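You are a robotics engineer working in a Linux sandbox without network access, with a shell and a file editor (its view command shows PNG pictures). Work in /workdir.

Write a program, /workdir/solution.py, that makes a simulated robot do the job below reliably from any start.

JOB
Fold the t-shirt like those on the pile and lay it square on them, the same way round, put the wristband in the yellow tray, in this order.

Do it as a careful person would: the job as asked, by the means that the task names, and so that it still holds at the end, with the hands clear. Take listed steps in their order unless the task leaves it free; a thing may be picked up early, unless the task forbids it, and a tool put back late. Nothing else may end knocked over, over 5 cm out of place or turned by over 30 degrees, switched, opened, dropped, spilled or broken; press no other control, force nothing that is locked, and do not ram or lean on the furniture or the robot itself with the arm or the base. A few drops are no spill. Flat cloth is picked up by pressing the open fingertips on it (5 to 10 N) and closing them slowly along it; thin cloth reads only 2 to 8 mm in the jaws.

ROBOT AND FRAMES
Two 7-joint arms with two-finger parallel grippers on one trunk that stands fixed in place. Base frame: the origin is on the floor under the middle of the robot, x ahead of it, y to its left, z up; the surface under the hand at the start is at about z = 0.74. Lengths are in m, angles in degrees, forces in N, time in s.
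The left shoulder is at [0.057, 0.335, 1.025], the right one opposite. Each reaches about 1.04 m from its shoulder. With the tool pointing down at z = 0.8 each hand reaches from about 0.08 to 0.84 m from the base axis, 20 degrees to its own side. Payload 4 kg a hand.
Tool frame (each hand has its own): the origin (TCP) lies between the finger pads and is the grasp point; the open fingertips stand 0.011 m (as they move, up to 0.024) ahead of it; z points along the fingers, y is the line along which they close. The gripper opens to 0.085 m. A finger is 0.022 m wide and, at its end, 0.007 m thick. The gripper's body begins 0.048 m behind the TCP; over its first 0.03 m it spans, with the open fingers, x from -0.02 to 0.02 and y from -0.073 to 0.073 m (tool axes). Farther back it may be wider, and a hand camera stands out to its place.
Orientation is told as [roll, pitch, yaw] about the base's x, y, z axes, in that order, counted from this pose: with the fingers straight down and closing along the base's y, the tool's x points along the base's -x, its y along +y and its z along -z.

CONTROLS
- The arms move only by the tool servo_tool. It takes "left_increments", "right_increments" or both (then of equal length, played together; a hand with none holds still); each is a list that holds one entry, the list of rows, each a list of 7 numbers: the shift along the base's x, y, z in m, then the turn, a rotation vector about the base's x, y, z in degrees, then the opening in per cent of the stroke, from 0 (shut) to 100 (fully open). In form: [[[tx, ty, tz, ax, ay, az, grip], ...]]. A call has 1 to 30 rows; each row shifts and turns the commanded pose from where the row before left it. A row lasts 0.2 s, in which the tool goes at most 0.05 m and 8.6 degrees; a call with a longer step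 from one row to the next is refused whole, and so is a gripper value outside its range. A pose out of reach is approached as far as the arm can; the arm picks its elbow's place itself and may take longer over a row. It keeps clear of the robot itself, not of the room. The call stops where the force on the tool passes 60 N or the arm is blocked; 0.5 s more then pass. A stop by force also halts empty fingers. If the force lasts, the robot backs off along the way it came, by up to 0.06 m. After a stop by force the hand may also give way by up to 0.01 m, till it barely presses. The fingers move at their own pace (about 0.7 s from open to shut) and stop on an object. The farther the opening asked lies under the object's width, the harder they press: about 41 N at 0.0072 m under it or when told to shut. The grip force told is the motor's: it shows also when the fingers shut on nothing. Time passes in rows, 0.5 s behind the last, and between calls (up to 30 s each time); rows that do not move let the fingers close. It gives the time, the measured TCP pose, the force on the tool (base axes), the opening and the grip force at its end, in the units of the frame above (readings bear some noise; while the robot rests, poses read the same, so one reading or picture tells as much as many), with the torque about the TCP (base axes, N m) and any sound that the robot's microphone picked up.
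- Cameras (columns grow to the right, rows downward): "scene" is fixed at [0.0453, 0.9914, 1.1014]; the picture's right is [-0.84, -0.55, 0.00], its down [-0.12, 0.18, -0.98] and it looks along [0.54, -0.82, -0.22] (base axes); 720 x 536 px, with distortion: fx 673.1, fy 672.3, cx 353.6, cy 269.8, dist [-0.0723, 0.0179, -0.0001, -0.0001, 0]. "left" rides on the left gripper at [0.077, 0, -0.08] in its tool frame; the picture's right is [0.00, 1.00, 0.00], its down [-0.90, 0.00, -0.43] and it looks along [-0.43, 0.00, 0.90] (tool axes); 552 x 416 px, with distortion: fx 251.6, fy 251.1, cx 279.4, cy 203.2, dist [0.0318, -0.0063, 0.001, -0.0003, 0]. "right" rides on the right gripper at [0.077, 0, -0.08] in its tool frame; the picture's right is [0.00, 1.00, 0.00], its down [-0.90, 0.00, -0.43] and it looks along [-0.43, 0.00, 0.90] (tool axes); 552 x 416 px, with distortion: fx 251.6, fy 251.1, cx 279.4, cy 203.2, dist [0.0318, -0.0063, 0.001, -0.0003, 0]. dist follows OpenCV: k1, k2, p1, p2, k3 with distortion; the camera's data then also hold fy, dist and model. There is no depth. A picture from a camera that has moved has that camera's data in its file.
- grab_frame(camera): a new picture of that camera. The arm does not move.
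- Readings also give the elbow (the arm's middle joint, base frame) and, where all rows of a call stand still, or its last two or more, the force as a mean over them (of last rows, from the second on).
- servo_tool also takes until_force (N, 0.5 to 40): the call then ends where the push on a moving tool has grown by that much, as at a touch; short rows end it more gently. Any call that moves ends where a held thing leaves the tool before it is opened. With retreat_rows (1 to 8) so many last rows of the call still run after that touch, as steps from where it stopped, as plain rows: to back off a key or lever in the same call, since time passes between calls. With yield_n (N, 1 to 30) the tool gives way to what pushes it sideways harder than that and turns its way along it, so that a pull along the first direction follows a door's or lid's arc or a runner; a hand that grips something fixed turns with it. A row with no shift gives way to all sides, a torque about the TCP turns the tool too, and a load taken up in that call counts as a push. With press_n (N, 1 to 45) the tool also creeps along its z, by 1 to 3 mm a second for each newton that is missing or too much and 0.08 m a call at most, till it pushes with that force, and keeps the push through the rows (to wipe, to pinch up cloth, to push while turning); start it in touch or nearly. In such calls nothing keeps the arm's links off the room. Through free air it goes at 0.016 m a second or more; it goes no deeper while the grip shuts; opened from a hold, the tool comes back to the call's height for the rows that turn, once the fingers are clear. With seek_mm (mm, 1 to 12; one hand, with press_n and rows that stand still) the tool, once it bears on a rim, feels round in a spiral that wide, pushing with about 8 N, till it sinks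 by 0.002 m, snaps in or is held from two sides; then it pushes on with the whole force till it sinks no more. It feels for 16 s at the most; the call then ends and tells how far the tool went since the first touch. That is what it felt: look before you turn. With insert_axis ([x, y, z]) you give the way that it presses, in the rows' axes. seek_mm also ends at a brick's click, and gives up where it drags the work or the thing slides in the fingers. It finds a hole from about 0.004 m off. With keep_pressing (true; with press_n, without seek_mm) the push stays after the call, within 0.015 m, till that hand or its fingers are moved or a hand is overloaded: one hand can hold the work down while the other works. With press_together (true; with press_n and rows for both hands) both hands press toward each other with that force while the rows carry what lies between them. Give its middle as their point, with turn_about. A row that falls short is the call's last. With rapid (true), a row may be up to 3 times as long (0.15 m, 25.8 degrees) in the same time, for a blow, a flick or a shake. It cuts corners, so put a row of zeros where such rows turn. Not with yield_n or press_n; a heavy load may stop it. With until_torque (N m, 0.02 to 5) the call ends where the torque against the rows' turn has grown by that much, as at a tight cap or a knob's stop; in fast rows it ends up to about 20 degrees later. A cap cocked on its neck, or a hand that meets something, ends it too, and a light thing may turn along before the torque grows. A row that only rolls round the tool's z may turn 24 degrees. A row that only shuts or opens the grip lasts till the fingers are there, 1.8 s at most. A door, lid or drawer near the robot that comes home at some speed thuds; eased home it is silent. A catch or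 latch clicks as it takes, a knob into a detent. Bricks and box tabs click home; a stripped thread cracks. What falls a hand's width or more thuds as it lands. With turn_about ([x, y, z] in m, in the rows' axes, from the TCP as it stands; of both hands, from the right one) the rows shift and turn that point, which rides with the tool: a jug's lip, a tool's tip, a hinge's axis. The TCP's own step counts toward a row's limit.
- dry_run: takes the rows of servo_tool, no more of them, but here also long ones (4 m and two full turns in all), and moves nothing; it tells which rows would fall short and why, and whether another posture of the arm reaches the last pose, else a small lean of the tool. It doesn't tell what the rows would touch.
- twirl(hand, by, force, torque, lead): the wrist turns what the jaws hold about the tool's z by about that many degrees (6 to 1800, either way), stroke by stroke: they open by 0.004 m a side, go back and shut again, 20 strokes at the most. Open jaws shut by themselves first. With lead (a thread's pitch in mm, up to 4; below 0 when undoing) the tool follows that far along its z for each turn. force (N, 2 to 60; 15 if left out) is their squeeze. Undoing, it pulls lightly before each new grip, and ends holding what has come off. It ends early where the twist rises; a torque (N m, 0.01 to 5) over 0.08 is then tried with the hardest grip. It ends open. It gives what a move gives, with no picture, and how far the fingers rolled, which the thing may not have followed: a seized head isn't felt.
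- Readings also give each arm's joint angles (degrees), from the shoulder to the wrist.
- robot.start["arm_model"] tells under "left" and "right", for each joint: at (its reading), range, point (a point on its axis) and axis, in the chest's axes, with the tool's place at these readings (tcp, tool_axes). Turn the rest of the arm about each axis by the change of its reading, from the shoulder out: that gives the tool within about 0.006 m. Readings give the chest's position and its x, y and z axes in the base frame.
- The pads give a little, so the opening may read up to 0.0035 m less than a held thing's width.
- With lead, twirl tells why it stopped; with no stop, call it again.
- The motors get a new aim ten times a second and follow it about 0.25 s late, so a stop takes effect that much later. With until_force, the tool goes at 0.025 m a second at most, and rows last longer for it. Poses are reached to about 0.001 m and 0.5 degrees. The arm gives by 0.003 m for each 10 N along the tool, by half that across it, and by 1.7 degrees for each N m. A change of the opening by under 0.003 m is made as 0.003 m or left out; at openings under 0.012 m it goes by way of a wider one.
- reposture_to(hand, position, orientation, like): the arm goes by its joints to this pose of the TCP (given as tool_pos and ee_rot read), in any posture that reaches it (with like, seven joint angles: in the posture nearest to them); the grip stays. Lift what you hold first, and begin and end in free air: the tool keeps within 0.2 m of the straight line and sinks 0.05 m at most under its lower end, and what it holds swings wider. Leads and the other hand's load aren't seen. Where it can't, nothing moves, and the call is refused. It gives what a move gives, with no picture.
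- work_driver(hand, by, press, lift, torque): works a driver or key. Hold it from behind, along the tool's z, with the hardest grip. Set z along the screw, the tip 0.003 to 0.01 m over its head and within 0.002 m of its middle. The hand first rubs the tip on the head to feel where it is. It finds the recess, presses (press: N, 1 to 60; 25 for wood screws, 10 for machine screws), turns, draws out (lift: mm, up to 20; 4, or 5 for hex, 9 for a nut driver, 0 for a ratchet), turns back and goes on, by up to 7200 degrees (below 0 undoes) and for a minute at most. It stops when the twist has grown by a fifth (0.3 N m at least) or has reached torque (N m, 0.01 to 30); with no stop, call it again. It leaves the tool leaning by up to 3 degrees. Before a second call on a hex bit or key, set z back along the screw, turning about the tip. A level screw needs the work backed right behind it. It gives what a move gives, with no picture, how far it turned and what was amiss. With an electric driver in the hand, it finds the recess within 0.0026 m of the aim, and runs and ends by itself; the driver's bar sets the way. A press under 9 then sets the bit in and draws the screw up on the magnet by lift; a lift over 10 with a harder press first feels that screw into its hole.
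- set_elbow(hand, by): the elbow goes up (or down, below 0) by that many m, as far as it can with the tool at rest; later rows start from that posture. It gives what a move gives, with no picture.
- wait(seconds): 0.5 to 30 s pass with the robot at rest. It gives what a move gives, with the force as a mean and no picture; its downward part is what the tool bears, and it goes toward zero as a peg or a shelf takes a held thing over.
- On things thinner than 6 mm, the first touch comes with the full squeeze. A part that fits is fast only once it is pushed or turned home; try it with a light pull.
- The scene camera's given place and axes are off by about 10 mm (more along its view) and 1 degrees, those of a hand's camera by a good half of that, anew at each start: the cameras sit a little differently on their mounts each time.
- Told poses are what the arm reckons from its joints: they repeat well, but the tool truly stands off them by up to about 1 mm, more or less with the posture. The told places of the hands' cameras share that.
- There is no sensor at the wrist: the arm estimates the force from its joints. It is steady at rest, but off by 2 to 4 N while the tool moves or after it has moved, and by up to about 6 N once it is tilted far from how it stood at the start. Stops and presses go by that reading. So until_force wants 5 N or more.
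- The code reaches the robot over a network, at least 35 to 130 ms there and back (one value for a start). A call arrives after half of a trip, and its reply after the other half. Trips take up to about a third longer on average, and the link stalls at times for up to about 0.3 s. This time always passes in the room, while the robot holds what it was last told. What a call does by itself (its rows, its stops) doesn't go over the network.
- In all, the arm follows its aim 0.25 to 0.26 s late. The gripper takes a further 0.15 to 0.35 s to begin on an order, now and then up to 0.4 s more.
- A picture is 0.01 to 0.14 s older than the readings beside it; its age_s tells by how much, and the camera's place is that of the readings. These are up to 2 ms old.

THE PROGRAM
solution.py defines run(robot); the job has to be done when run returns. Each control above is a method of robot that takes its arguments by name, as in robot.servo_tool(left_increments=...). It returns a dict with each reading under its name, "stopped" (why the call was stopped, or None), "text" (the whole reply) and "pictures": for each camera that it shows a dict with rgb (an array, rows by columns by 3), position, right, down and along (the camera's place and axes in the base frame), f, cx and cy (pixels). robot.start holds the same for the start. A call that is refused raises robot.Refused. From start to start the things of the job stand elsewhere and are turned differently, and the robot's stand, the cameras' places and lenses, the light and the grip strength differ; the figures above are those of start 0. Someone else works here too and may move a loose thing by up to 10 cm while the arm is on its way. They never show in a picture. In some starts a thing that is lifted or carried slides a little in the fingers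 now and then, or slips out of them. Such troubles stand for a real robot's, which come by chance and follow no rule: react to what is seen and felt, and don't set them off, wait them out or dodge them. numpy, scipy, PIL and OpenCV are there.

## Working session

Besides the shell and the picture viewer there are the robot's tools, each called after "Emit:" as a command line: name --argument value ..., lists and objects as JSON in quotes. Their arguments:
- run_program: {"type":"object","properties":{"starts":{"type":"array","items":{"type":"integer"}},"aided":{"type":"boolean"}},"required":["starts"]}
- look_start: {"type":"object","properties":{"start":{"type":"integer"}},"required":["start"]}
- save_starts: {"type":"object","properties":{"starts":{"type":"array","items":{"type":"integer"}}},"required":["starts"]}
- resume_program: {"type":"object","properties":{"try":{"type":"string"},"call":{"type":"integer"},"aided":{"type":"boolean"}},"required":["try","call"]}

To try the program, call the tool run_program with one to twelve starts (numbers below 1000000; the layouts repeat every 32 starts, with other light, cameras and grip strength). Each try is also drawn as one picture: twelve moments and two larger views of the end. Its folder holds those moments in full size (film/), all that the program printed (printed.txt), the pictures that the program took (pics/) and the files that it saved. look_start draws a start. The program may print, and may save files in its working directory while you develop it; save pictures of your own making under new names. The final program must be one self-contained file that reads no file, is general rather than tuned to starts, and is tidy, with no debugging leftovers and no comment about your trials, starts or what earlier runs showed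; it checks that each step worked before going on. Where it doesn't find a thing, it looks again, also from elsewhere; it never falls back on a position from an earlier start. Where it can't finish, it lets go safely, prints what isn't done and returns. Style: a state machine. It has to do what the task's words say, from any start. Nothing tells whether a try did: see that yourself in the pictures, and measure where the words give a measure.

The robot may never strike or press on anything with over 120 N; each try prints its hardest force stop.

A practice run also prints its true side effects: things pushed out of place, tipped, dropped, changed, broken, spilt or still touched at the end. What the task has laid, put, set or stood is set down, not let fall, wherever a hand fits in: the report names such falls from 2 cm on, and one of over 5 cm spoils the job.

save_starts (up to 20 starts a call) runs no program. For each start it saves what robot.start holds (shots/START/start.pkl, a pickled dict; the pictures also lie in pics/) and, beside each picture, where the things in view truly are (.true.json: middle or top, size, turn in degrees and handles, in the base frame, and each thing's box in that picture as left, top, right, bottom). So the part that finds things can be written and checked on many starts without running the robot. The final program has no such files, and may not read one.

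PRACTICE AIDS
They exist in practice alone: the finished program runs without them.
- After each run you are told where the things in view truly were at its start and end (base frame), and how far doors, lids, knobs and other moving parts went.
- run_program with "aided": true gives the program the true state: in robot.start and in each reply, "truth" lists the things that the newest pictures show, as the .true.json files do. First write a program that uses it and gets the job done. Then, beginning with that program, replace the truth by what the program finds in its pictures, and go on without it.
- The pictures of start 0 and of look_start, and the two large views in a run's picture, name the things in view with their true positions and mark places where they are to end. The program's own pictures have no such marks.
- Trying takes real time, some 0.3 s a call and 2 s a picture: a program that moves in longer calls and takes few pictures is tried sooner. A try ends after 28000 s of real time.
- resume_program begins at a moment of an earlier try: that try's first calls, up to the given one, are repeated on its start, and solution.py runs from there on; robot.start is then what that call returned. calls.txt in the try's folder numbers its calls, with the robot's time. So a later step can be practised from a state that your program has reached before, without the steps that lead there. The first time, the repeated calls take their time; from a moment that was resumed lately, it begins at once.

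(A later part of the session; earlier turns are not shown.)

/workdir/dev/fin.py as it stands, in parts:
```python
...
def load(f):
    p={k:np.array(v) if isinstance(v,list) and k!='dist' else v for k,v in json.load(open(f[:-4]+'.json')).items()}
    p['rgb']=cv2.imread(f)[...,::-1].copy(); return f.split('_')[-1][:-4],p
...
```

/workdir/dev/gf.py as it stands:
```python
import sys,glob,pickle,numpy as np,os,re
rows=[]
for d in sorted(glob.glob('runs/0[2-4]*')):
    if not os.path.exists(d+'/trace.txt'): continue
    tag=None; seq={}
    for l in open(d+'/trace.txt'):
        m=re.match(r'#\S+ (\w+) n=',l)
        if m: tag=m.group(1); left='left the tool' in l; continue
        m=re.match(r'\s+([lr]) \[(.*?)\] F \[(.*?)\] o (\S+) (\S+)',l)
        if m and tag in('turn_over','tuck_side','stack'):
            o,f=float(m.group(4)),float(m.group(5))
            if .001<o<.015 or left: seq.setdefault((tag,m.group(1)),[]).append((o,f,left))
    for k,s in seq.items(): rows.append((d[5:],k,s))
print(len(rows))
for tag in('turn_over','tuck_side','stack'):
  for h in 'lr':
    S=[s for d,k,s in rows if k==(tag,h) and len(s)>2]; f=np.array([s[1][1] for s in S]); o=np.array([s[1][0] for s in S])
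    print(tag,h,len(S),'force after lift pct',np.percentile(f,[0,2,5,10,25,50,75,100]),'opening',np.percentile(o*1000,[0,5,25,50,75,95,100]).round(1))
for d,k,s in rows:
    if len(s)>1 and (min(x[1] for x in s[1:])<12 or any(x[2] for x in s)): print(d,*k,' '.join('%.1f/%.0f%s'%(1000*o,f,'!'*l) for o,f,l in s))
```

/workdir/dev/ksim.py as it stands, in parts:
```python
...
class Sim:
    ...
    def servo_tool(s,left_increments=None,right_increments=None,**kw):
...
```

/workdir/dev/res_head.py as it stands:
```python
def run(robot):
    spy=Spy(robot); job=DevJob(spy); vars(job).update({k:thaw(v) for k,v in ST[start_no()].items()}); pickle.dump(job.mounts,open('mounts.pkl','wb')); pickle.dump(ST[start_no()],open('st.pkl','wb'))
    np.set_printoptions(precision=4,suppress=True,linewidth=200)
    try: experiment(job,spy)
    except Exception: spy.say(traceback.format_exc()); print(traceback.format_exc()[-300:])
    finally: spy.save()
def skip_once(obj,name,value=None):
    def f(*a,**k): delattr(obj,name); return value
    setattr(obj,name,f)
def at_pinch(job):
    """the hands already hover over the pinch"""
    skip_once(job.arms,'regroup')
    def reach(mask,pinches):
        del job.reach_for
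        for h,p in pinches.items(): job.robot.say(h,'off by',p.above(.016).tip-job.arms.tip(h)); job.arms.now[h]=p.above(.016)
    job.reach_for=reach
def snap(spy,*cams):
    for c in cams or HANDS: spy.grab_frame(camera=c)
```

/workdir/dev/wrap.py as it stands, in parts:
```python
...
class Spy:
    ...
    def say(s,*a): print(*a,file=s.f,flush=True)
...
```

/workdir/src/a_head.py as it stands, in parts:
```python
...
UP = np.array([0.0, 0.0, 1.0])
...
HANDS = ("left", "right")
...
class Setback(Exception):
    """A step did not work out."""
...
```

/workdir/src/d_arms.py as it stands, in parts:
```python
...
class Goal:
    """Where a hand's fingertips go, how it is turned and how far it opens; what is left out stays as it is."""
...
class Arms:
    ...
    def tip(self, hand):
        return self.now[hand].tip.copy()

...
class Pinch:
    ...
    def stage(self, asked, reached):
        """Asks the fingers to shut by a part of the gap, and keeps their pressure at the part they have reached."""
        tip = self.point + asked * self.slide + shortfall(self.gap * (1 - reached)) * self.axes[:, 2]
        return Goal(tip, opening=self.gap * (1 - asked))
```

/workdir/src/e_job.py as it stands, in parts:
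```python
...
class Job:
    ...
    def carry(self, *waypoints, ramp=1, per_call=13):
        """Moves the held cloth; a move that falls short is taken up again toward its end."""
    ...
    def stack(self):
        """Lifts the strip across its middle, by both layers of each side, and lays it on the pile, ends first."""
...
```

```bash
cd /workdir && sed -i 's/ o (\\S+) (\\S+)/ o ([\\d.]+) ([\\d.]+)/' dev/gf.py; python3 dev/gf.py | cut -c1-170 | head -120
```

```text
662
turn_over l 115 force after lift pct [ 2.3    3.428  4.24   4.84   7.45  14.4   30.55  44.3  ] opening [2.7 3.1 3.2 3.6 4.  4.5 5.3]
turn_over r 115 force after lift pct [ 3.   3.4  4.   4.8  7.4 22.7 36.2 43.2] opening [3.  3.1 3.5 3.7 4.2 4.9 6.1]
tuck_side l 108 force after lift pct [ 3.2    4.014  4.405  5.96  10.75  22.05  35.6   44.4  ] opening [2.7 3.2 3.5 3.8 4.1 4.8 6.8]
tuck_side r 108 force after lift pct [ 3.4   3.9   4.17  4.67  6.95  9.95 23.15 43.8 ] opening [3.1 3.5 4.  4.4 4.8 5.3 6.1]
stack l 108 force after lift pct [ 4.4    5.228  7.26   9.98  15.025 19.7   25.1   42.9  ] opening [4.8 5.3 6.  6.5 7.1 8.1 9.9]
stack r 108 force after lift pct [ 5.2    6.184  9.815 13.21  16.1   20.75  25.85  43.6  ] opening [5.4 6.4 6.7 7.  7.3 8.  9.2]
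021_start384 turn_over r 4.8/10 4.5/9 4.5/9 4.5/9 3.9/9
021_start384 tuck_side l 4.8/5 4.5/3 4.5/4 4.5/4
021_start384 tuck_side r 5.1/4 4.8/4 3.6/34 3.6/34
021_start386 turn_over l 4.8/5 4.4/4 4.4/5 4.4/4 4.4/4
021_start386 turn_over r 4.0/7 4.0/6 4.0/6 4.0/6 4.0/6
021_start386 tuck_side r 6.1/8 6.1/8 6.1/8 6.1/8
021_start387 turn_over l 4.9/6 4.3/5 4.1/5 4.1/5 4.1/5
021_start387 tuck_side l 4.1/8 4.1/9 4.1/8 4.1/8
021_start387 stack l 8.1/12 7.3/10 7.3/10 7.3/10 7.3/9 7.6/11
021_start387 stack r 8.1/6 7.6/5 7.6/5 7.6/6 7.6/5 8.1/6
021_start388 turn_over l 4.8/10 4.8/9 4.4/8 4.4/8 4.4/9
021_start388 turn_over r 4.8/7 4.8/6 4.8/7 4.8/6 4.8/7
021_start388 tuck_side r 5.2/5 4.8/4 4.8/4 4.8/4
021_start390 turn_over l 6.7/6 5.3/2 5.3/2 5.3/2 5.3/2
021_start390 tuck_side l 4.8/6 4.3/4 4.3/5 4.3/5
021_start390 tuck_side r 4.3/6 4.3/5 4.3/6 4.3/6
021_start396 turn_over l 4.1/10 3.7/9 3.7/9 3.7/9 3.7/9
021_start396 tuck_side r 4.4/10 4.4/10 4.4/10 4.4/10
021_start397 tuck_side r 4.5/10 4.5/10 4.5/10 4.5/10
021_start401 tuck_side r 4.8/9 4.4/9 4.4/9 4.4/9
021_start405 turn_over l 5.5/5 5.1/5 4.7/3 4.7/4 4.7/4
021_start405 tuck_side l 3.9/8 3.9/8 3.9/8 3.9/9
021_start405 tuck_side r 4.7/5 4.3/5 4.3/5 4.3/6
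021_start413 turn_over r 4.8/6 4.5/6 4.5/5 4.5/5 4.5/5
021_start414 turn_over l 4.4/7 4.0/6 4.0/7 4.0/6 4.0/6
021_start414 tuck_side r 4.4/8 4.0/8 4.0/7 4.0/8
023_start420 tuck_side r 5.3/8 5.3/8 5.3/8 5.3/8
023_start422 turn_over l 3.5/12 3.5/11 3.5/11 3.5/11 3.5/10
023_start422 tuck_side l 4.9/5 4.6/4 4.6/4 4.6/4
023_start422 tuck_side r 4.9/5 4.6/4 4.6/4 4.6/4
023_start428 turn_over l 4.4/4 4.0/4 4.0/4 4.0/3 4.0/3
023_start441 tuck_side l 4.3/8 4.0/8 4.0/7 4.0/7
023_start441 tuck_side r 4.3/8 4.3/8 4.3/8 4.3/8
023_start441 stack l 8.3/9 7.9/8 7.9/8 7.9/8 7.9/8 8.3/10
023_start445 tuck_side r 5.6/9 5.2/7 5.2/8 5.6/8
023_start452 turn_over l 4.8/7 4.4/6 4.0/5 4.0/5 4.0/4
023_start452 stack l 7.2/13 7.2/13 7.2/12 6.8/12 6.8/12 6.8/12
023_start452 stack r 8.1/10 7.5/9 7.5/9 7.5/9 7.5/8 8.1/10
023_start465 turn_over r 4.9/4 4.9/4 4.9/4 4.6/3 4.9/4
023_start465 tuck_side l 6.8/6 6.8/5 6.5/5 6.5/5
023_start465 tuck_side r 4.9/5 4.6/5 4.6/5 4.9/5
023_start473 turn_over l 4.4/5 4.0/5 4.0/4 4.0/5 4.0/4
023_start473 turn_over r 4.8/7 4.8/6 4.8/6 4.8/6 4.8/6
023_start473 tuck_side l 4.4/9 4.0/7 4.0/8 4.0/8
023_start477 turn_over l 3.7/9 3.7/8 3.7/9 3.7/8 3.7/9
023_start477 tuck_side r 4.1/12 4.1/11 4.1/11 4.1/11
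023_start486 tuck_side l 4.3/7 4.0/7 4.0/7 4.0/7
023_start486 stack l 8.4/13 7.6/10 7.2/10 7.2/9 6.7/8 6.7/8 6.7/9
026_start416 tuck_side r 4.8/8 4.8/8 4.8/8 4.8/8
026_start437 tuck_side r 4.1/10 4.1/10 4.1/10 4.1/10
026_start446 turn_over r 4.4/5 4.4/5 4.4/5 4.4/5 4.4/6
026_start446 tuck_side l 4.0/7 4.0/7 4.0/7 4.0/6
026_start460 turn_over l 3.6/8 3.6/9 3.6/10 3.6/9 3.6/9
026_start460 turn_over r 4.4/8 4.4/7 4.4/7 4.4/6 4.4/7
026_start460 tuck_side l 4.8/7 4.4/4 4.4/5 3.2/43
026_start460 tuck_side r 5.3/9 5.3/7 5.3/8 5.3/8
026_start460 stack l 8.8/8 8.4/5 8.0/4 8.0/5 8.0/4 5.7/40
026_start484 turn_over l 3.4/8 3.4/8 3.4/8 3.4/8 3.4/8
026_start484 tuck_side r 5.3/6 5.3/5 5.3/5 5.3/5
026_start497 stack l 8.9/6 7.9/4 7.9/4 7.6/4 7.6/4 8.4/5
026_start505 turn_over r 4.4/5 4.4/5 4.4/4 4.4/4 4.8/5
026_start505 tuck_side r 4.4/10 4.4/10 4.4/10 4.4/10
026_start509 turn_over l 4.5/6 4.5/6 3.9/5 3.9/5 3.9/5
026_start509 tuck_side r 4.5/8 4.5/7 4.5/6 4.5/7
026_start518 turn_over l 4.0/7 4.0/7 4.0/7 4.0/6 4.0/6
026_start518 turn_over r 4.0/11 4.0/11 4.0/10 4.0/10 4.0/11
026_start550 turn_over r 4.6/11 4.2/11 4.2/11 4.2/11 4.2/10
026_start550 tuck_side l 3.4/12 3.4/12 3.4/12 3.4/12
026_start582 turn_over l 3.7/9 3.7/8 3.7/9 3.7/9 3.7/8
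027_start608 turn_over l 4.8/6 4.4/5 4.4/4 4.4/5 4.4/4
027_start608 turn_over r 4.0/10 4.0/10 4.0/10 4.0/10 3.6/10
027_start608 tuck_side l 4.0/12 4.0/11 4.0/12 4.0/11
027_start608 tuck_side r 4.8/5 4.8/4 4.8/4 4.8/5
027_start610 turn_over r 4.4/5 4.4/5 4.4/5 4.4/5 4.4/6
027_start610 tuck_side l 4.8/6 4.4/5 4.4/5 4.4/4
027_start610 tuck_side r 5.3/4 4.8/4 4.8/4 4.8/4
027_start614 tuck_side r 4.0/9 4.0/8 4.0/8 4.0/9
027_start617 turn_over l 4.4/4 4.0/4 4.0/4 4.0/4 4.0/4
027_start617 tuck_side l 4.8/4 4.4/3 4.4/4 4.4/4
027_start617 tuck_side r 4.8/10 4.8/9 4.8/9 4.8/10
027_start618 turn_over l 4.4/6 4.0/5 4.0/5 4.0/5 4.0/5
027_start618 tuck_side r 5.5/8 5.5/7 5.5/8 5.5/7
027_start620 turn_over l 4.0/10 4.0/9 3.5/10 3.5/9 3.5/9
027_start620 tuck_side r 4.8/9 4.8/9 4.8/9 4.8/9
027_start620 stack l 8.3/8 8.0/5 7.7/5 7.7/4 7.7/4 8.0/6
027_start620 stack r 8.3/8 8.0/7 8.0/7 8.0/7 8.0/6 8.3/7
027_start621 turn_over l 4.3/7 4.1/7 4.1/7 4.1/6 4.1/6
027_start621 turn_over r 5.2/6 5.2/5 4.9/5 4.9/5 5.2/5
027_start625 turn_over l 3.5/11 3.5/11 3.5/10 3.5/10 3.5/10
027_start629 turn_over r 4.4/13 4.4/12 4.4/12 4.4/12 4.4/12
027_start629 tuck_side r 4.8/5 4.4/5 4.4/4 4.4/4
027_start633 turn_over l 5.1/8 4.4/5 4.4/6 4.4/5 4.1/5
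027_start633 tuck_side l 4.4/6 4.1/5 4.1/5 4.1/5
027_start638 tuck_side l 4.3/6 3.9/5 3.9/5 3.9/5
028_start642 tuck_side l 4.3/9 4.0/8 4.0/8 4.0/8
028_start642 tuck_side r 5.8/9 5.0/7 4.7/6 5.0/7
028_start643 turn_over r 5.6/5 5.0/3 5.0/3 5.0/3 5.0/3
028_start643 tuck_side l 4.3/10 4.0/9 4.0/8 4.0/8
028_start643 tuck_side r 5.0/9 4.3/8 4.3/8 4.3/9
028_start644 turn_over r 4.5/6 4.5/5 4.5/5 4.5/5 4.5/5
028_start646 turn_over r 4.0/8 4.0/8 4.0/8 4.0/8 4.0/8
028_start646 tuck_side l 4.4/10 4.0/8 4.0/8 4.0/8
028_start646 tuck_side r 4.8/9 4.8/8 4.8/8 4.8/8
028_start649 turn_over r 5.3/4 4.8/3 4.8/3 4.8/3 4.8/4
028_start649 tuck_side l 3.9/8 3.9/7 3.9/8 3.9/8
028_start652 turn_over l 3.5/8 3.5/9 3.5/9 3.5/8 3.5/9
028_start652 turn_over r 4.7/9 4.5/9 4.5/8 4.5/8 4.5/8
028_start652 tuck_side r 4.7/6 4.5/6 4.5/6 4.7/6
028_start653 tuck_side l 4.9/8 4.6/6 4.6/6 4.6/7
028_start653 tuck_side r 3.5/11 3.5/11 3.5/11 3.5/11
028_start657 tuck_side r 4.7/7 4.3/5 4.3/5 4.3/6
028_start661 turn_over r 4.9/4 4.3/3 4.3/3 4.3/3 4.3/3
028_start661 tuck_side l 4.0/9 4.0/9 4.0/8 4.0/8
```

```bash
cd /workdir; python3 dev/gf.py | grep '!' | cut -c1-150; cat > /tmp/e.py <<'E'
def experiment(job,spy):
    spy.tag='x'
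    for gs in ([0,0],[0.5,0.5],[0,0],[2,2],[0,0],[4,4],[0,0]):
        spy.say('ask',gs); spy.servo_tool(right_increments=[[[0,0,0,0,0,0,g] for g in gs]])
E
python3 dev/mk_res.py /tmp/e.py 048_start1061
```

```text
031_start734 turn_over l 4.8/6 3.9/4 4.5/4! 3.9/4 4.5/4 2.5/4 2.5/3 2.5/3 2.5/3 2.5/3
031_start734 turn_over r 4.5/6 3.6/4 0.0/18! 4.5/10 3.6/23 3.6/23 6.4/8 6.4/7 6.4/7 5.9/7 5.9/7
```

Emit:
resume_program --try "048_start1061" --call 25

```text
start 1061: the program ran to its end; ended at 63 s after 7 calls; force stops 0; side effects: esd shirt is still touched; picture: runs/051_start1061/film.png
truly, at the start (base frame, m): blue antistatic t-shirt middle [0.571, 0.05, 0.742], its own corners (two of the hem, then the upper outer ends) [[0.201, -0.194, 0.742], [0.207, 0.303, 0.742], [0.758, 0.41, 0.742], [0.749, -0.314, 0.741]], the middle of its top edge [0.882, 0.046, 0.742], 100% lying open; wristband middle [0.722, 0.492, 0.75], turned -14.0 degrees; yellow tray top [0.645, -0.46, 0.744], turned -90.0 degrees; yellow tray middle [0.645, -0.46, 0.752], turned -90.0 degrees; folded blue t-shirt middle [0.377, -0.516, 0.769], turned -89.0 degrees; folded blue t-shirt middle [0.395, -0.523, 0.749], turned -91.0 degrees
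truly, at the end (base frame, m): blue antistatic t-shirt middle [0.572, 0.051, 0.744], its own corners (two of the hem, then the upper outer ends) [[0.202, -0.155, 0.768], [0.206, 0.302, 0.742], [0.758, 0.41, 0.742], [0.781, -0.264, 0.742]], the middle of its top edge [0.882, 0.046, 0.742], 100% lying open; wristband middle [0.722, 0.492, 0.75], turned -14.0 degrees; yellow tray top [0.645, -0.46, 0.744], turned -90.0 degrees; yellow tray middle [0.645, -0.46, 0.752], turned -90.0 degrees; folded blue t-shirt middle [0.377, -0.516, 0.769], turned -89.0 degrees; folded blue t-shirt middle [0.395, -0.523, 0.749], turned -91.0 degrees
```

```bash
cd /workdir; R=$(ls runs|tail -1); cut -c1-300 runs/$R/trace.txt; python3 - <<E
import pickle
L=pickle.load(open('runs/$R/log.pkl','rb'))
print(L[2][1]['text'][:1500])
E
```

```text
ask [0, 0]
#1/1 x n=2 t=55.5 wall=9  
     r [0.7844, -0.2374, 0.7933] F [-1.1, 0.5, -0.2] o 0.0051 3.9 [  0  77 -49  28  52  82 -54]
ask [0.5, 0.5]
#2/2 x n=2 t=56.6 wall=22  
     r [0.7844, -0.2374, 0.7933] F [-1.0, 0.5, -0.2] o 0.0051 3.7 [  0  77 -49  28  52  82 -54]
ask [0, 0]
#3/3 x n=2 t=57.6 wall=31  
     r [0.7844, -0.2374, 0.7933] F [-1.1, 0.5, -0.2] o 0.0051 3.9 [  0  77 -49  28  52  82 -54]
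ask [2, 2]
#4/4 x n=2 t=59.0 wall=45  
     r [0.7852, -0.2374, 0.794] F [-1.3, 0.3, -0.3] o 0.0045 10.0 [  0  77 -49  27  52  82 -54]
ask [0, 0]
#5/5 x n=2 t=60.5 wall=57  
     r [0.7851, -0.2373, 0.794] F [-1.2, 0.3, -0.4] o 0.0035 21.8 [  0  77 -49  27  52  82 -54]
ask [4, 4]
#6/6 x n=2 t=62.1 wall=72  
     r [0.785, -0.2374, 0.794] F [-0.9, 0.1, -0.3] o 0.0035 22.1 [  0  77 -49  27  52  82 -54]
ask [0, 0]
#7/7 x n=2 t=63.1 wall=79  
     r [0.785, -0.2374, 0.794] F [-0.9, 0.2, -0.3] o 0.0035 21.7 [  0  77 -49  27  52  82 -54]
time_s: 56.6
left_tool_pos: [0.2215, -0.1539, 0.7942]
left_ee_rot: [0.0, -20.2, 179.2]
left_force: [1.7, 0.8, 1.5]
left_mean force: [1.69, 0.79, 1.52]
left_ft_torque: [-0.23, -0.05, 0.07]
left_opening: 0.004
left_finger_force: 21.9
left_joint angles: [45.7, 53.8, -28.3, 81.6, 5.1, 57.5, -67.4]
left_elbow: [0.2998, 0.093, 1.2759]
right_tool_pos: [0.7844, -0.2374, 0.7933]
right_ee_rot: [0.0, 5.4, 147.3]
right_force: [-1.0, 0.5, -0.2]
right_mean force: [-1.1, 0.49, -0.19]
right_ft_torque: [-0.21, 0.04, 0.2]
right_opening: 0.0051
right_finger_force: 3.7
right_joint angles: [0.0, 76.8, -49.3, 27.7, 52.1, 81.5, -53.9]
right_elbow: [0.4679, -0.337, 1.126]
right joints allow a turn about the tool's z of: [120.0, -230.0]
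chest position: [0.0001, 0.0, 1.0247]
chest axes: [[1.0, 0.0, 0.0], [0.0, 1.0, 0.0], [0.0, 0.0, 1.0]]
```

```bash
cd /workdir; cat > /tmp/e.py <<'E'
def experiment(job,spy):
    spy.tag='x'; spy.say({k:v for k,v in spy.start.items() if 'open' in k or 'force' in k or 'tool_pos' in k}); snap(spy)
    for gs in ([2,0],[2,0]):
        spy.say('ask',gs); rows=[[[0,0,0,0,0,0,g] for g in gs]]; spy.servo_tool(right_increments=rows,left_increments=rows)
    snap(spy)
    spy.tag='stack'; skip_once(job.arms,'regroup'); skip_once(job,'look_at_pile',job.pile); skip_once(job,'touch_pile',.7778); carry=job.carry
    def take(mask,th,rows,**p):
        for h in HANDS:
            g=p[h].stage(1,1); spy.say(h,'off',g.tip+.03*UP-job.arms.tip(h)); job.arms.now[h]=Goal(g.tip+.03*UP,p[h].axes,0.0)
    job.take_cloth=take
    def c(*w,**k):
        try: carry(*w,**k)
        finally: snap(spy)
        raise Setback('stop')
    job.carry=c
    try: job.stack()
    except Setback as e: spy.say(e)
E
python3 dev/mk_res.py /tmp/e.py 048_start1071:16
```

```text
(no output)
```

Emit:
resume_program --try "048_start1071" --call 77

```text
start 1071: the program ran to its end; ended at 170 s after 9 calls; force stops 0; side effects: esd shirt is still touched; picture: runs/052_start1071/film.png
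truly, at the start (base frame, m): blue antistatic t-shirt middle [0.608, 0.154, 0.742], its own corners (two of the hem, then the upper outer ends) [[0.232, -0.081, 0.742], [0.25, 0.416, 0.742], [0.804, 0.51, 0.741], [0.777, -0.214, 0.741]], the middle of its top edge [0.921, 0.143, 0.742], 100% lying open; wristband middle [0.648, 0.542, 0.75], turned -146.0 degrees; yellow tray top [0.695, -0.36, 0.744], turned -90.0 degrees; folded blue t-shirt middle [0.427, -0.416, 0.769], turned -89.0 degrees; yellow tray middle [0.695, -0.36, 0.752], turned -90.0 degrees; folded blue t-shirt middle [0.445, -0.423, 0.749], turned -91.0 degrees
truly, at the end (base frame, m): blue antistatic t-shirt middle [0.558, 0.008, 0.968], its own corners (two of the hem, then the upper outer ends) [[0.546, 0.025, 0.872], [0.479, -0.038, 0.771], [0.621, -0.009, 0.743], [0.523, -0.006, 0.916]], the middle of its top edge [0.515, -0.014, 0.836], 9% lying open; wristband middle [0.648, 0.542, 0.75], turned -146.0 degrees; yellow tray top [0.695, -0.36, 0.744], turned -90.0 degrees
```

```bash
cd /workdir; R=$(ls runs|tail -1); cut -c1-300 runs/$R/trace.txt; python3 -c "
import cv2,glob,numpy as np
f=sorted(glob.glob('runs/$R/pics/*.png')); print(f)
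ims=[cv2.imread(x)[60:340,100:460] for x in f]; cv2.imwrite('view/a.png',np.vstack([np.hstack(ims[0::2]),np.hstack(ims[1::2])]))"
```

```text
{'left_tool_pos': [0.554, 0.029, 0.7947], 'left_force': [1.1, 0.6, 0.1], 'left_opening': 0.0065, 'left_finger_force': 22.2, 'right_tool_pos': [0.5502, -0.098, 0.7942], 'right_force': [1.4, 1.0, -2.2], 'right_opening': 0.0084, 'right_finger_force': 4.6}
ask [2, 0]
#3/3 x n=2 t=155.7 wall=128  
     l [0.5541, 0.0287, 0.7956] F [0.8, 0.9, 0.3] o 0.0059 33.7 [ -3  56 -43  86  23  40  53]
     r [0.5501, -0.098, 0.7941] F [1.4, 1.0, -2.0] o 0.0084 5.1 [  30   47    9   85   -9   49 -110]
ask [2, 0]
#4/4 x n=2 t=166.2 wall=223  
     l [0.5541, 0.0287, 0.7955] F [1.0, 1.1, 0.0] o 0.0059 33.7 [ -3  56 -43  86  23  40  53]
     r [0.5501, -0.098, 0.7941] F [1.4, 1.0, -2.0] o 0.0084 5.1 [  30   47    9   85   -9   49 -110]
left off [ 0.0012 -0.0004  0.0002]
right off [ 0.0002  0.0003 -0.0006]
#7/7 stack n=14 t=169.9 wall=280 stopped in row 14 (right hand): the held thing left the tool; the commanded pose is now the measured one 
     l [0.5553, 0.0451, 1.184] F [0.3, -0.5, -2.3] o 0.0059 33.3 [  3  39 -51  38  13 100  54]
     r [0.549, -0.1141, 1.1863] F [1.1, 0.3, -0.1] o 0.0 9.3 [  27   36   12   29   -8  115 -113]
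a move was stopped: stopped in row 14 (right hand): the held thing left the tool; the commanded pose is now the measured one
['runs/052_start1071/pics/099_left.png', 'runs/052_start1071/pics/100_right.png', 'runs/052_start1071/pics/105_left.png', 'runs/052_start1071/pics/106_right.png', 'runs/052_start1071/pics/108_left.png', 'runs/052_start1071/pics/109_right.png']
```

View /workdir/view/a.png

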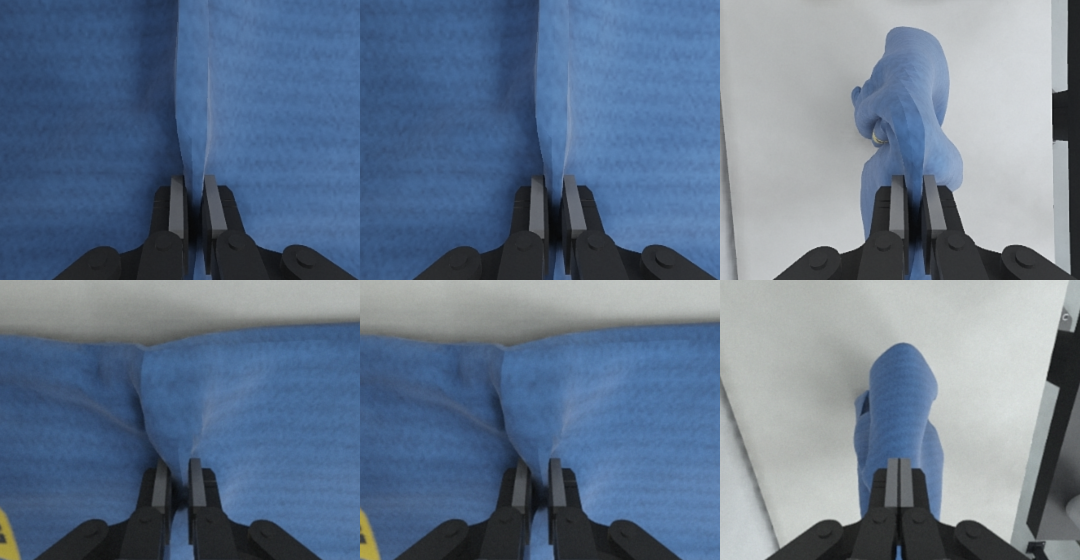

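```bash
cd /workdir; python3 - <<'E'
import glob,pickle,numpy as np
for d in sorted(glob.glob('runs/034*')+glob.glob('runs/033*')):
    L=pickle.load(open(d+'/log.pkl','rb')); out=[]
    for tag in('turn_over','tuck_side','stack'):
        S=[r for g,r in L if g==tag and 'left_force' in r]
        i=[i for i,r in enumerate(S) if all(0.001<r.get(h+'_opening',0)<.015 for h in('left','right'))]
        if i: i=i[0]; out.append('%4.1fs '%(S[i]['time_s']-S[i-1]['time_s'])+' '.join('%.1f/%2.0f>%.1f/%2.0f'%(1000*S[i][h+'_opening'],S[i][h+'_finger_force'],1000*S[i+1][h+'_opening'],S[i+1][h+'_finger_force']) for h in('left','right')))
    print(d[5:],' | '.join(out))
L=pickle.load(open('runs/052_start1071/log.pkl','rb')); print(L[3][1]['text'][:300])
E
cat > /tmp/e.py <<'E'
def experiment(job,spy):
    spy.tag='x'
    for g in (5,0,8,0,10,0,12,0):
        spy.say('ask',g); r=spy.servo_tool(right_increments=[[[0,0,0,0,0,0,g]]])
        if r['right_finger_force']>12: break
E
python3 dev/mk_res.py /tmp/e.py 048_start1071:16
```

```text
033_start835  2.2s 4.0/21>4.0/21 4.3/ 6>4.3/ 5 |  2.6s 3.6/20>3.6/21 4.9/20>4.9/21 |  3.9s 7.6/16>6.5/13 7.6/14>7.6/13
033_start837  2.2s 4.1/ 6>4.1/ 5 4.1/20>4.1/20 |  2.4s 6.3/14>5.6/13 4.1/20>4.1/20 |  8.7s 7.0/10>6.3/10 8.1/14>7.8/13
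033_start838  2.3s 4.9/ 5>3.2/36 4.9/11>4.1/ 9 |  2.5s 3.5/36>3.5/36 5.5/ 6>5.2/ 5 |  4.7s 5.2/36>5.2/36 6.7/22>6.7/22
033_start840  2.7s 3.7/11>3.7/11 5.3/ 7>4.8/ 7 |  2.4s 4.4/10>4.4/10 4.8/10>4.4/ 9 |  4.0s 6.0/28>6.0/28 6.4/31>6.4/31
033_start841  2.4s 4.1/ 8>4.1/ 7 4.1/22>4.1/22 |  3.3s 3.6/23>3.6/22 3.6/22>3.6/21 |  4.3s 6.7/13>6.7/12 6.7/22>6.7/22
033_start854  2.9s 3.6/ 9>3.6/ 8 4.8/ 7>4.8/ 7 |  2.4s 3.9/12>3.9/11 4.5/10>4.5/ 9 |  8.7s 8.7/10>7.6/ 6 6.7/25>6.4/24
033_start867  2.1s 3.2/41>3.2/41 4.8/ 5>3.2/40 |  2.5s 4.0/14>4.0/13 4.8/10>4.4/10 |  8.3s 6.4/22>6.4/23 7.2/22>7.2/21
033_start869  2.2s 4.4/ 4>4.4/ 4 3.9/26>3.9/27 |  2.6s 3.6/27>3.6/27 5.2/27>4.7/27 |  4.7s 6.0/18>6.0/17 7.3/15>7.3/15
033_start870  2.2s 3.6/17>3.6/16 3.1/39>3.1/39 |  2.4s 3.9/11>3.9/10 3.9/12>3.9/12 |  3.9s 6.8/22>6.5/22 6.8/22>6.8/22
033_start872  2.9s 3.9/ 8>3.6/ 8 3.9/ 6>3.9/ 5 |  2.5s 3.9/33>3.9/36 3.6/34>3.6/36 |  4.7s 6.3/28>6.0/27 7.2/24>7.2/23
033_start873  2.2s 4.4/ 7>4.0/ 6 3.3/41>3.3/40 |  3.1s 5.9/ 4>3.5/40 4.8/ 7>4.4/ 6 |  8.5s 6.4/19>6.4/19 7.3/28>7.3/29
033_start886  2.8s 3.6/12>3.6/11 3.2/38>3.2/38 |  2.6s 4.0/38>4.0/38 4.8/ 6>4.8/ 4 |  4.2s 6.8/22>6.8/21 6.8/26>6.8/24
034_start812  2.3s 3.8/12>3.5/11 5.1/ 8>4.8/ 6 |  2.4s 3.8/13>3.5/13 4.8/ 9>4.5/ 8 |  4.4s 6.1/26>6.1/26 6.7/30>6.4/29
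034_start813  2.2s 3.5/22>3.5/22 4.0/ 8>4.0/ 8 |  2.6s 3.5/23>3.5/22 4.0/23>4.0/23 |  4.3s 7.7/18>7.7/17 7.3/13>7.3/13
034_start815  2.9s 3.6/16>3.6/20 3.9/20>3.6/19 |  2.6s 3.6/20>3.6/20 4.8/ 6>4.5/ 5 |  4.8s 8.1/14>7.3/12 7.6/12>7.6/12
034_start816  2.2s 3.6/ 8>3.6/ 9 5.5/ 5>5.3/ 3 |  2.4s 6.0/ 9>4.3/ 5 3.6/28>3.6/27 |  9.0s 7.7/14>7.7/15 8.4/22>7.7/19
034_start818  2.2s 3.6/20>3.6/20 3.9/16>3.6/20 |  2.4s 4.4/ 7>3.6/20 5.7/13>5.7/12 |  3.9s 8.3/12>7.3/10 8.1/13>7.5/13
034_start821  3.2s 4.0/ 5>4.0/ 5 4.0/10>4.0/10 |  2.4s 4.8/ 5>4.4/ 4 4.0/13>3.6/25 |  3.8s 8.4/17>7.6/15 6.8/22>6.8/21
034_start825  2.8s 3.9/ 8>3.6/ 8 3.9/28>3.9/28 |  3.2s 7.6/ 6>3.6/28 5.3/19>5.3/19 |  3.5s 7.6/19>6.4/16 6.7/20>6.7/19
034_start828  2.4s 4.0/29>4.0/29 4.0/28>4.0/29 |  2.3s 4.0/10>4.0/10 4.5/ 6>4.5/ 6 |  4.3s 6.7/20>6.4/18 7.7/19>7.2/18
034_start830  2.3s 3.5/22>3.5/23 3.5/22>3.5/23 |  2.5s 6.1/14>5.2/23 3.5/22>3.5/23 |  4.6s 9.9/22>9.9/22 8.1/14>7.5/13
034_start832  2.7s 3.1/37>3.1/36 3.9/ 4>3.9/ 4 |  2.6s 3.6/37>3.6/36 4.8/ 8>4.5/ 7 |  4.5s 6.7/31>5.9/28 6.7/26>6.7/25
034_start834  2.2s 4.1/ 6>4.1/ 6 4.1/ 6>4.1/ 7 |  2.4s 4.8/29>4.8/29 3.6/29>3.6/29 |  3.9s 7.7/18>7.7/17 7.7/18>7.7/19
034_start838  2.4s 4.1/ 8>3.5/ 8 6.4/ 6>6.1/ 5 |  2.5s 4.3/11>4.1/10 6.4/ 3>4.3/ 8 |  8.7s 6.4/18>6.4/17 7.2/23>7.2/24
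time_s: 155.7
left_tool_pos: [0.5541, 0.0287, 0.7956]
left_ee_rot: [0.1, 21.4, 88.0]
left_force: [0.8, 0.9, 0.3]
left_mean force: [0.83, 0.96, 0.13]
left_ft_torque: [-0.18, 0.13, 0.0]
left_opening: 0.0059
left_finger_force: 33.7
left_joint angles: [-2.6, 56.4, -42.7, 86.4, 22.7, 39.7, 53.1]
left_elb
```

Emit:
resume_program --try "048_start1071" --call 77

```text
start 1071: the program ran to its end; ended at 146 s after 1 calls; force stops 0; side effects: esd shirt is still touched; picture: runs/053_start1071/film.png
truly, at the start (base frame, m): blue antistatic t-shirt middle [0.608, 0.154, 0.742], its own corners (two of the hem, then the upper outer ends) [[0.232, -0.081, 0.742], [0.25, 0.416, 0.742], [0.804, 0.51, 0.741], [0.777, -0.214, 0.741]], the middle of its top edge [0.921, 0.143, 0.742], 100% lying open; wristband middle [0.648, 0.542, 0.75], turned -146.0 degrees; yellow tray top [0.695, -0.36, 0.744], turned -90.0 degrees; folded blue t-shirt middle [0.427, -0.416, 0.769], turned -89.0 degrees; yellow tray middle [0.695, -0.36, 0.752], turned -90.0 degrees; folded blue t-shirt middle [0.445, -0.423, 0.749], turned -91.0 degrees
truly, at the end (base frame, m): blue antistatic t-shirt middle [0.587, -0.036, 0.749], its own corners (two of the hem, then the upper outer ends) [[0.27, 0.023, 0.742], [0.238, -0.075, 0.743], [0.731, 0.049, 0.741], [0.755, -0.098, 0.747]], the middle of its top edge [0.872, -0.057, 0.742], 48% lying open; wristband middle [0.648, 0.542, 0.75], turned -146.0 degrees; yellow tray top [0.695, -0.36, 0.744], turned -90.0 degrees; yellow tray middle [0.695, -0.36, 0.752], turned -90.0 degrees; folded blue t-shirt middle [0.427, -0.416, 0.769], turned -89.0 degrees; folded blue t-shirt middle [0.445, -0.423, 0.749], turned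 -91.0 degrees
```

```bash
cd /workdir; R=$(ls runs|tail -1); cut -c1-200 runs/$R/trace.txt
```

```text
ask 5
#1/1 x n=1 t=146.4 wall=19  
     r [0.5498, -0.0978, 0.7942] F [1.4, 0.7, -1.9] o 0.0068 16.9 [  30   47    9   85   -9   49 -110]
```

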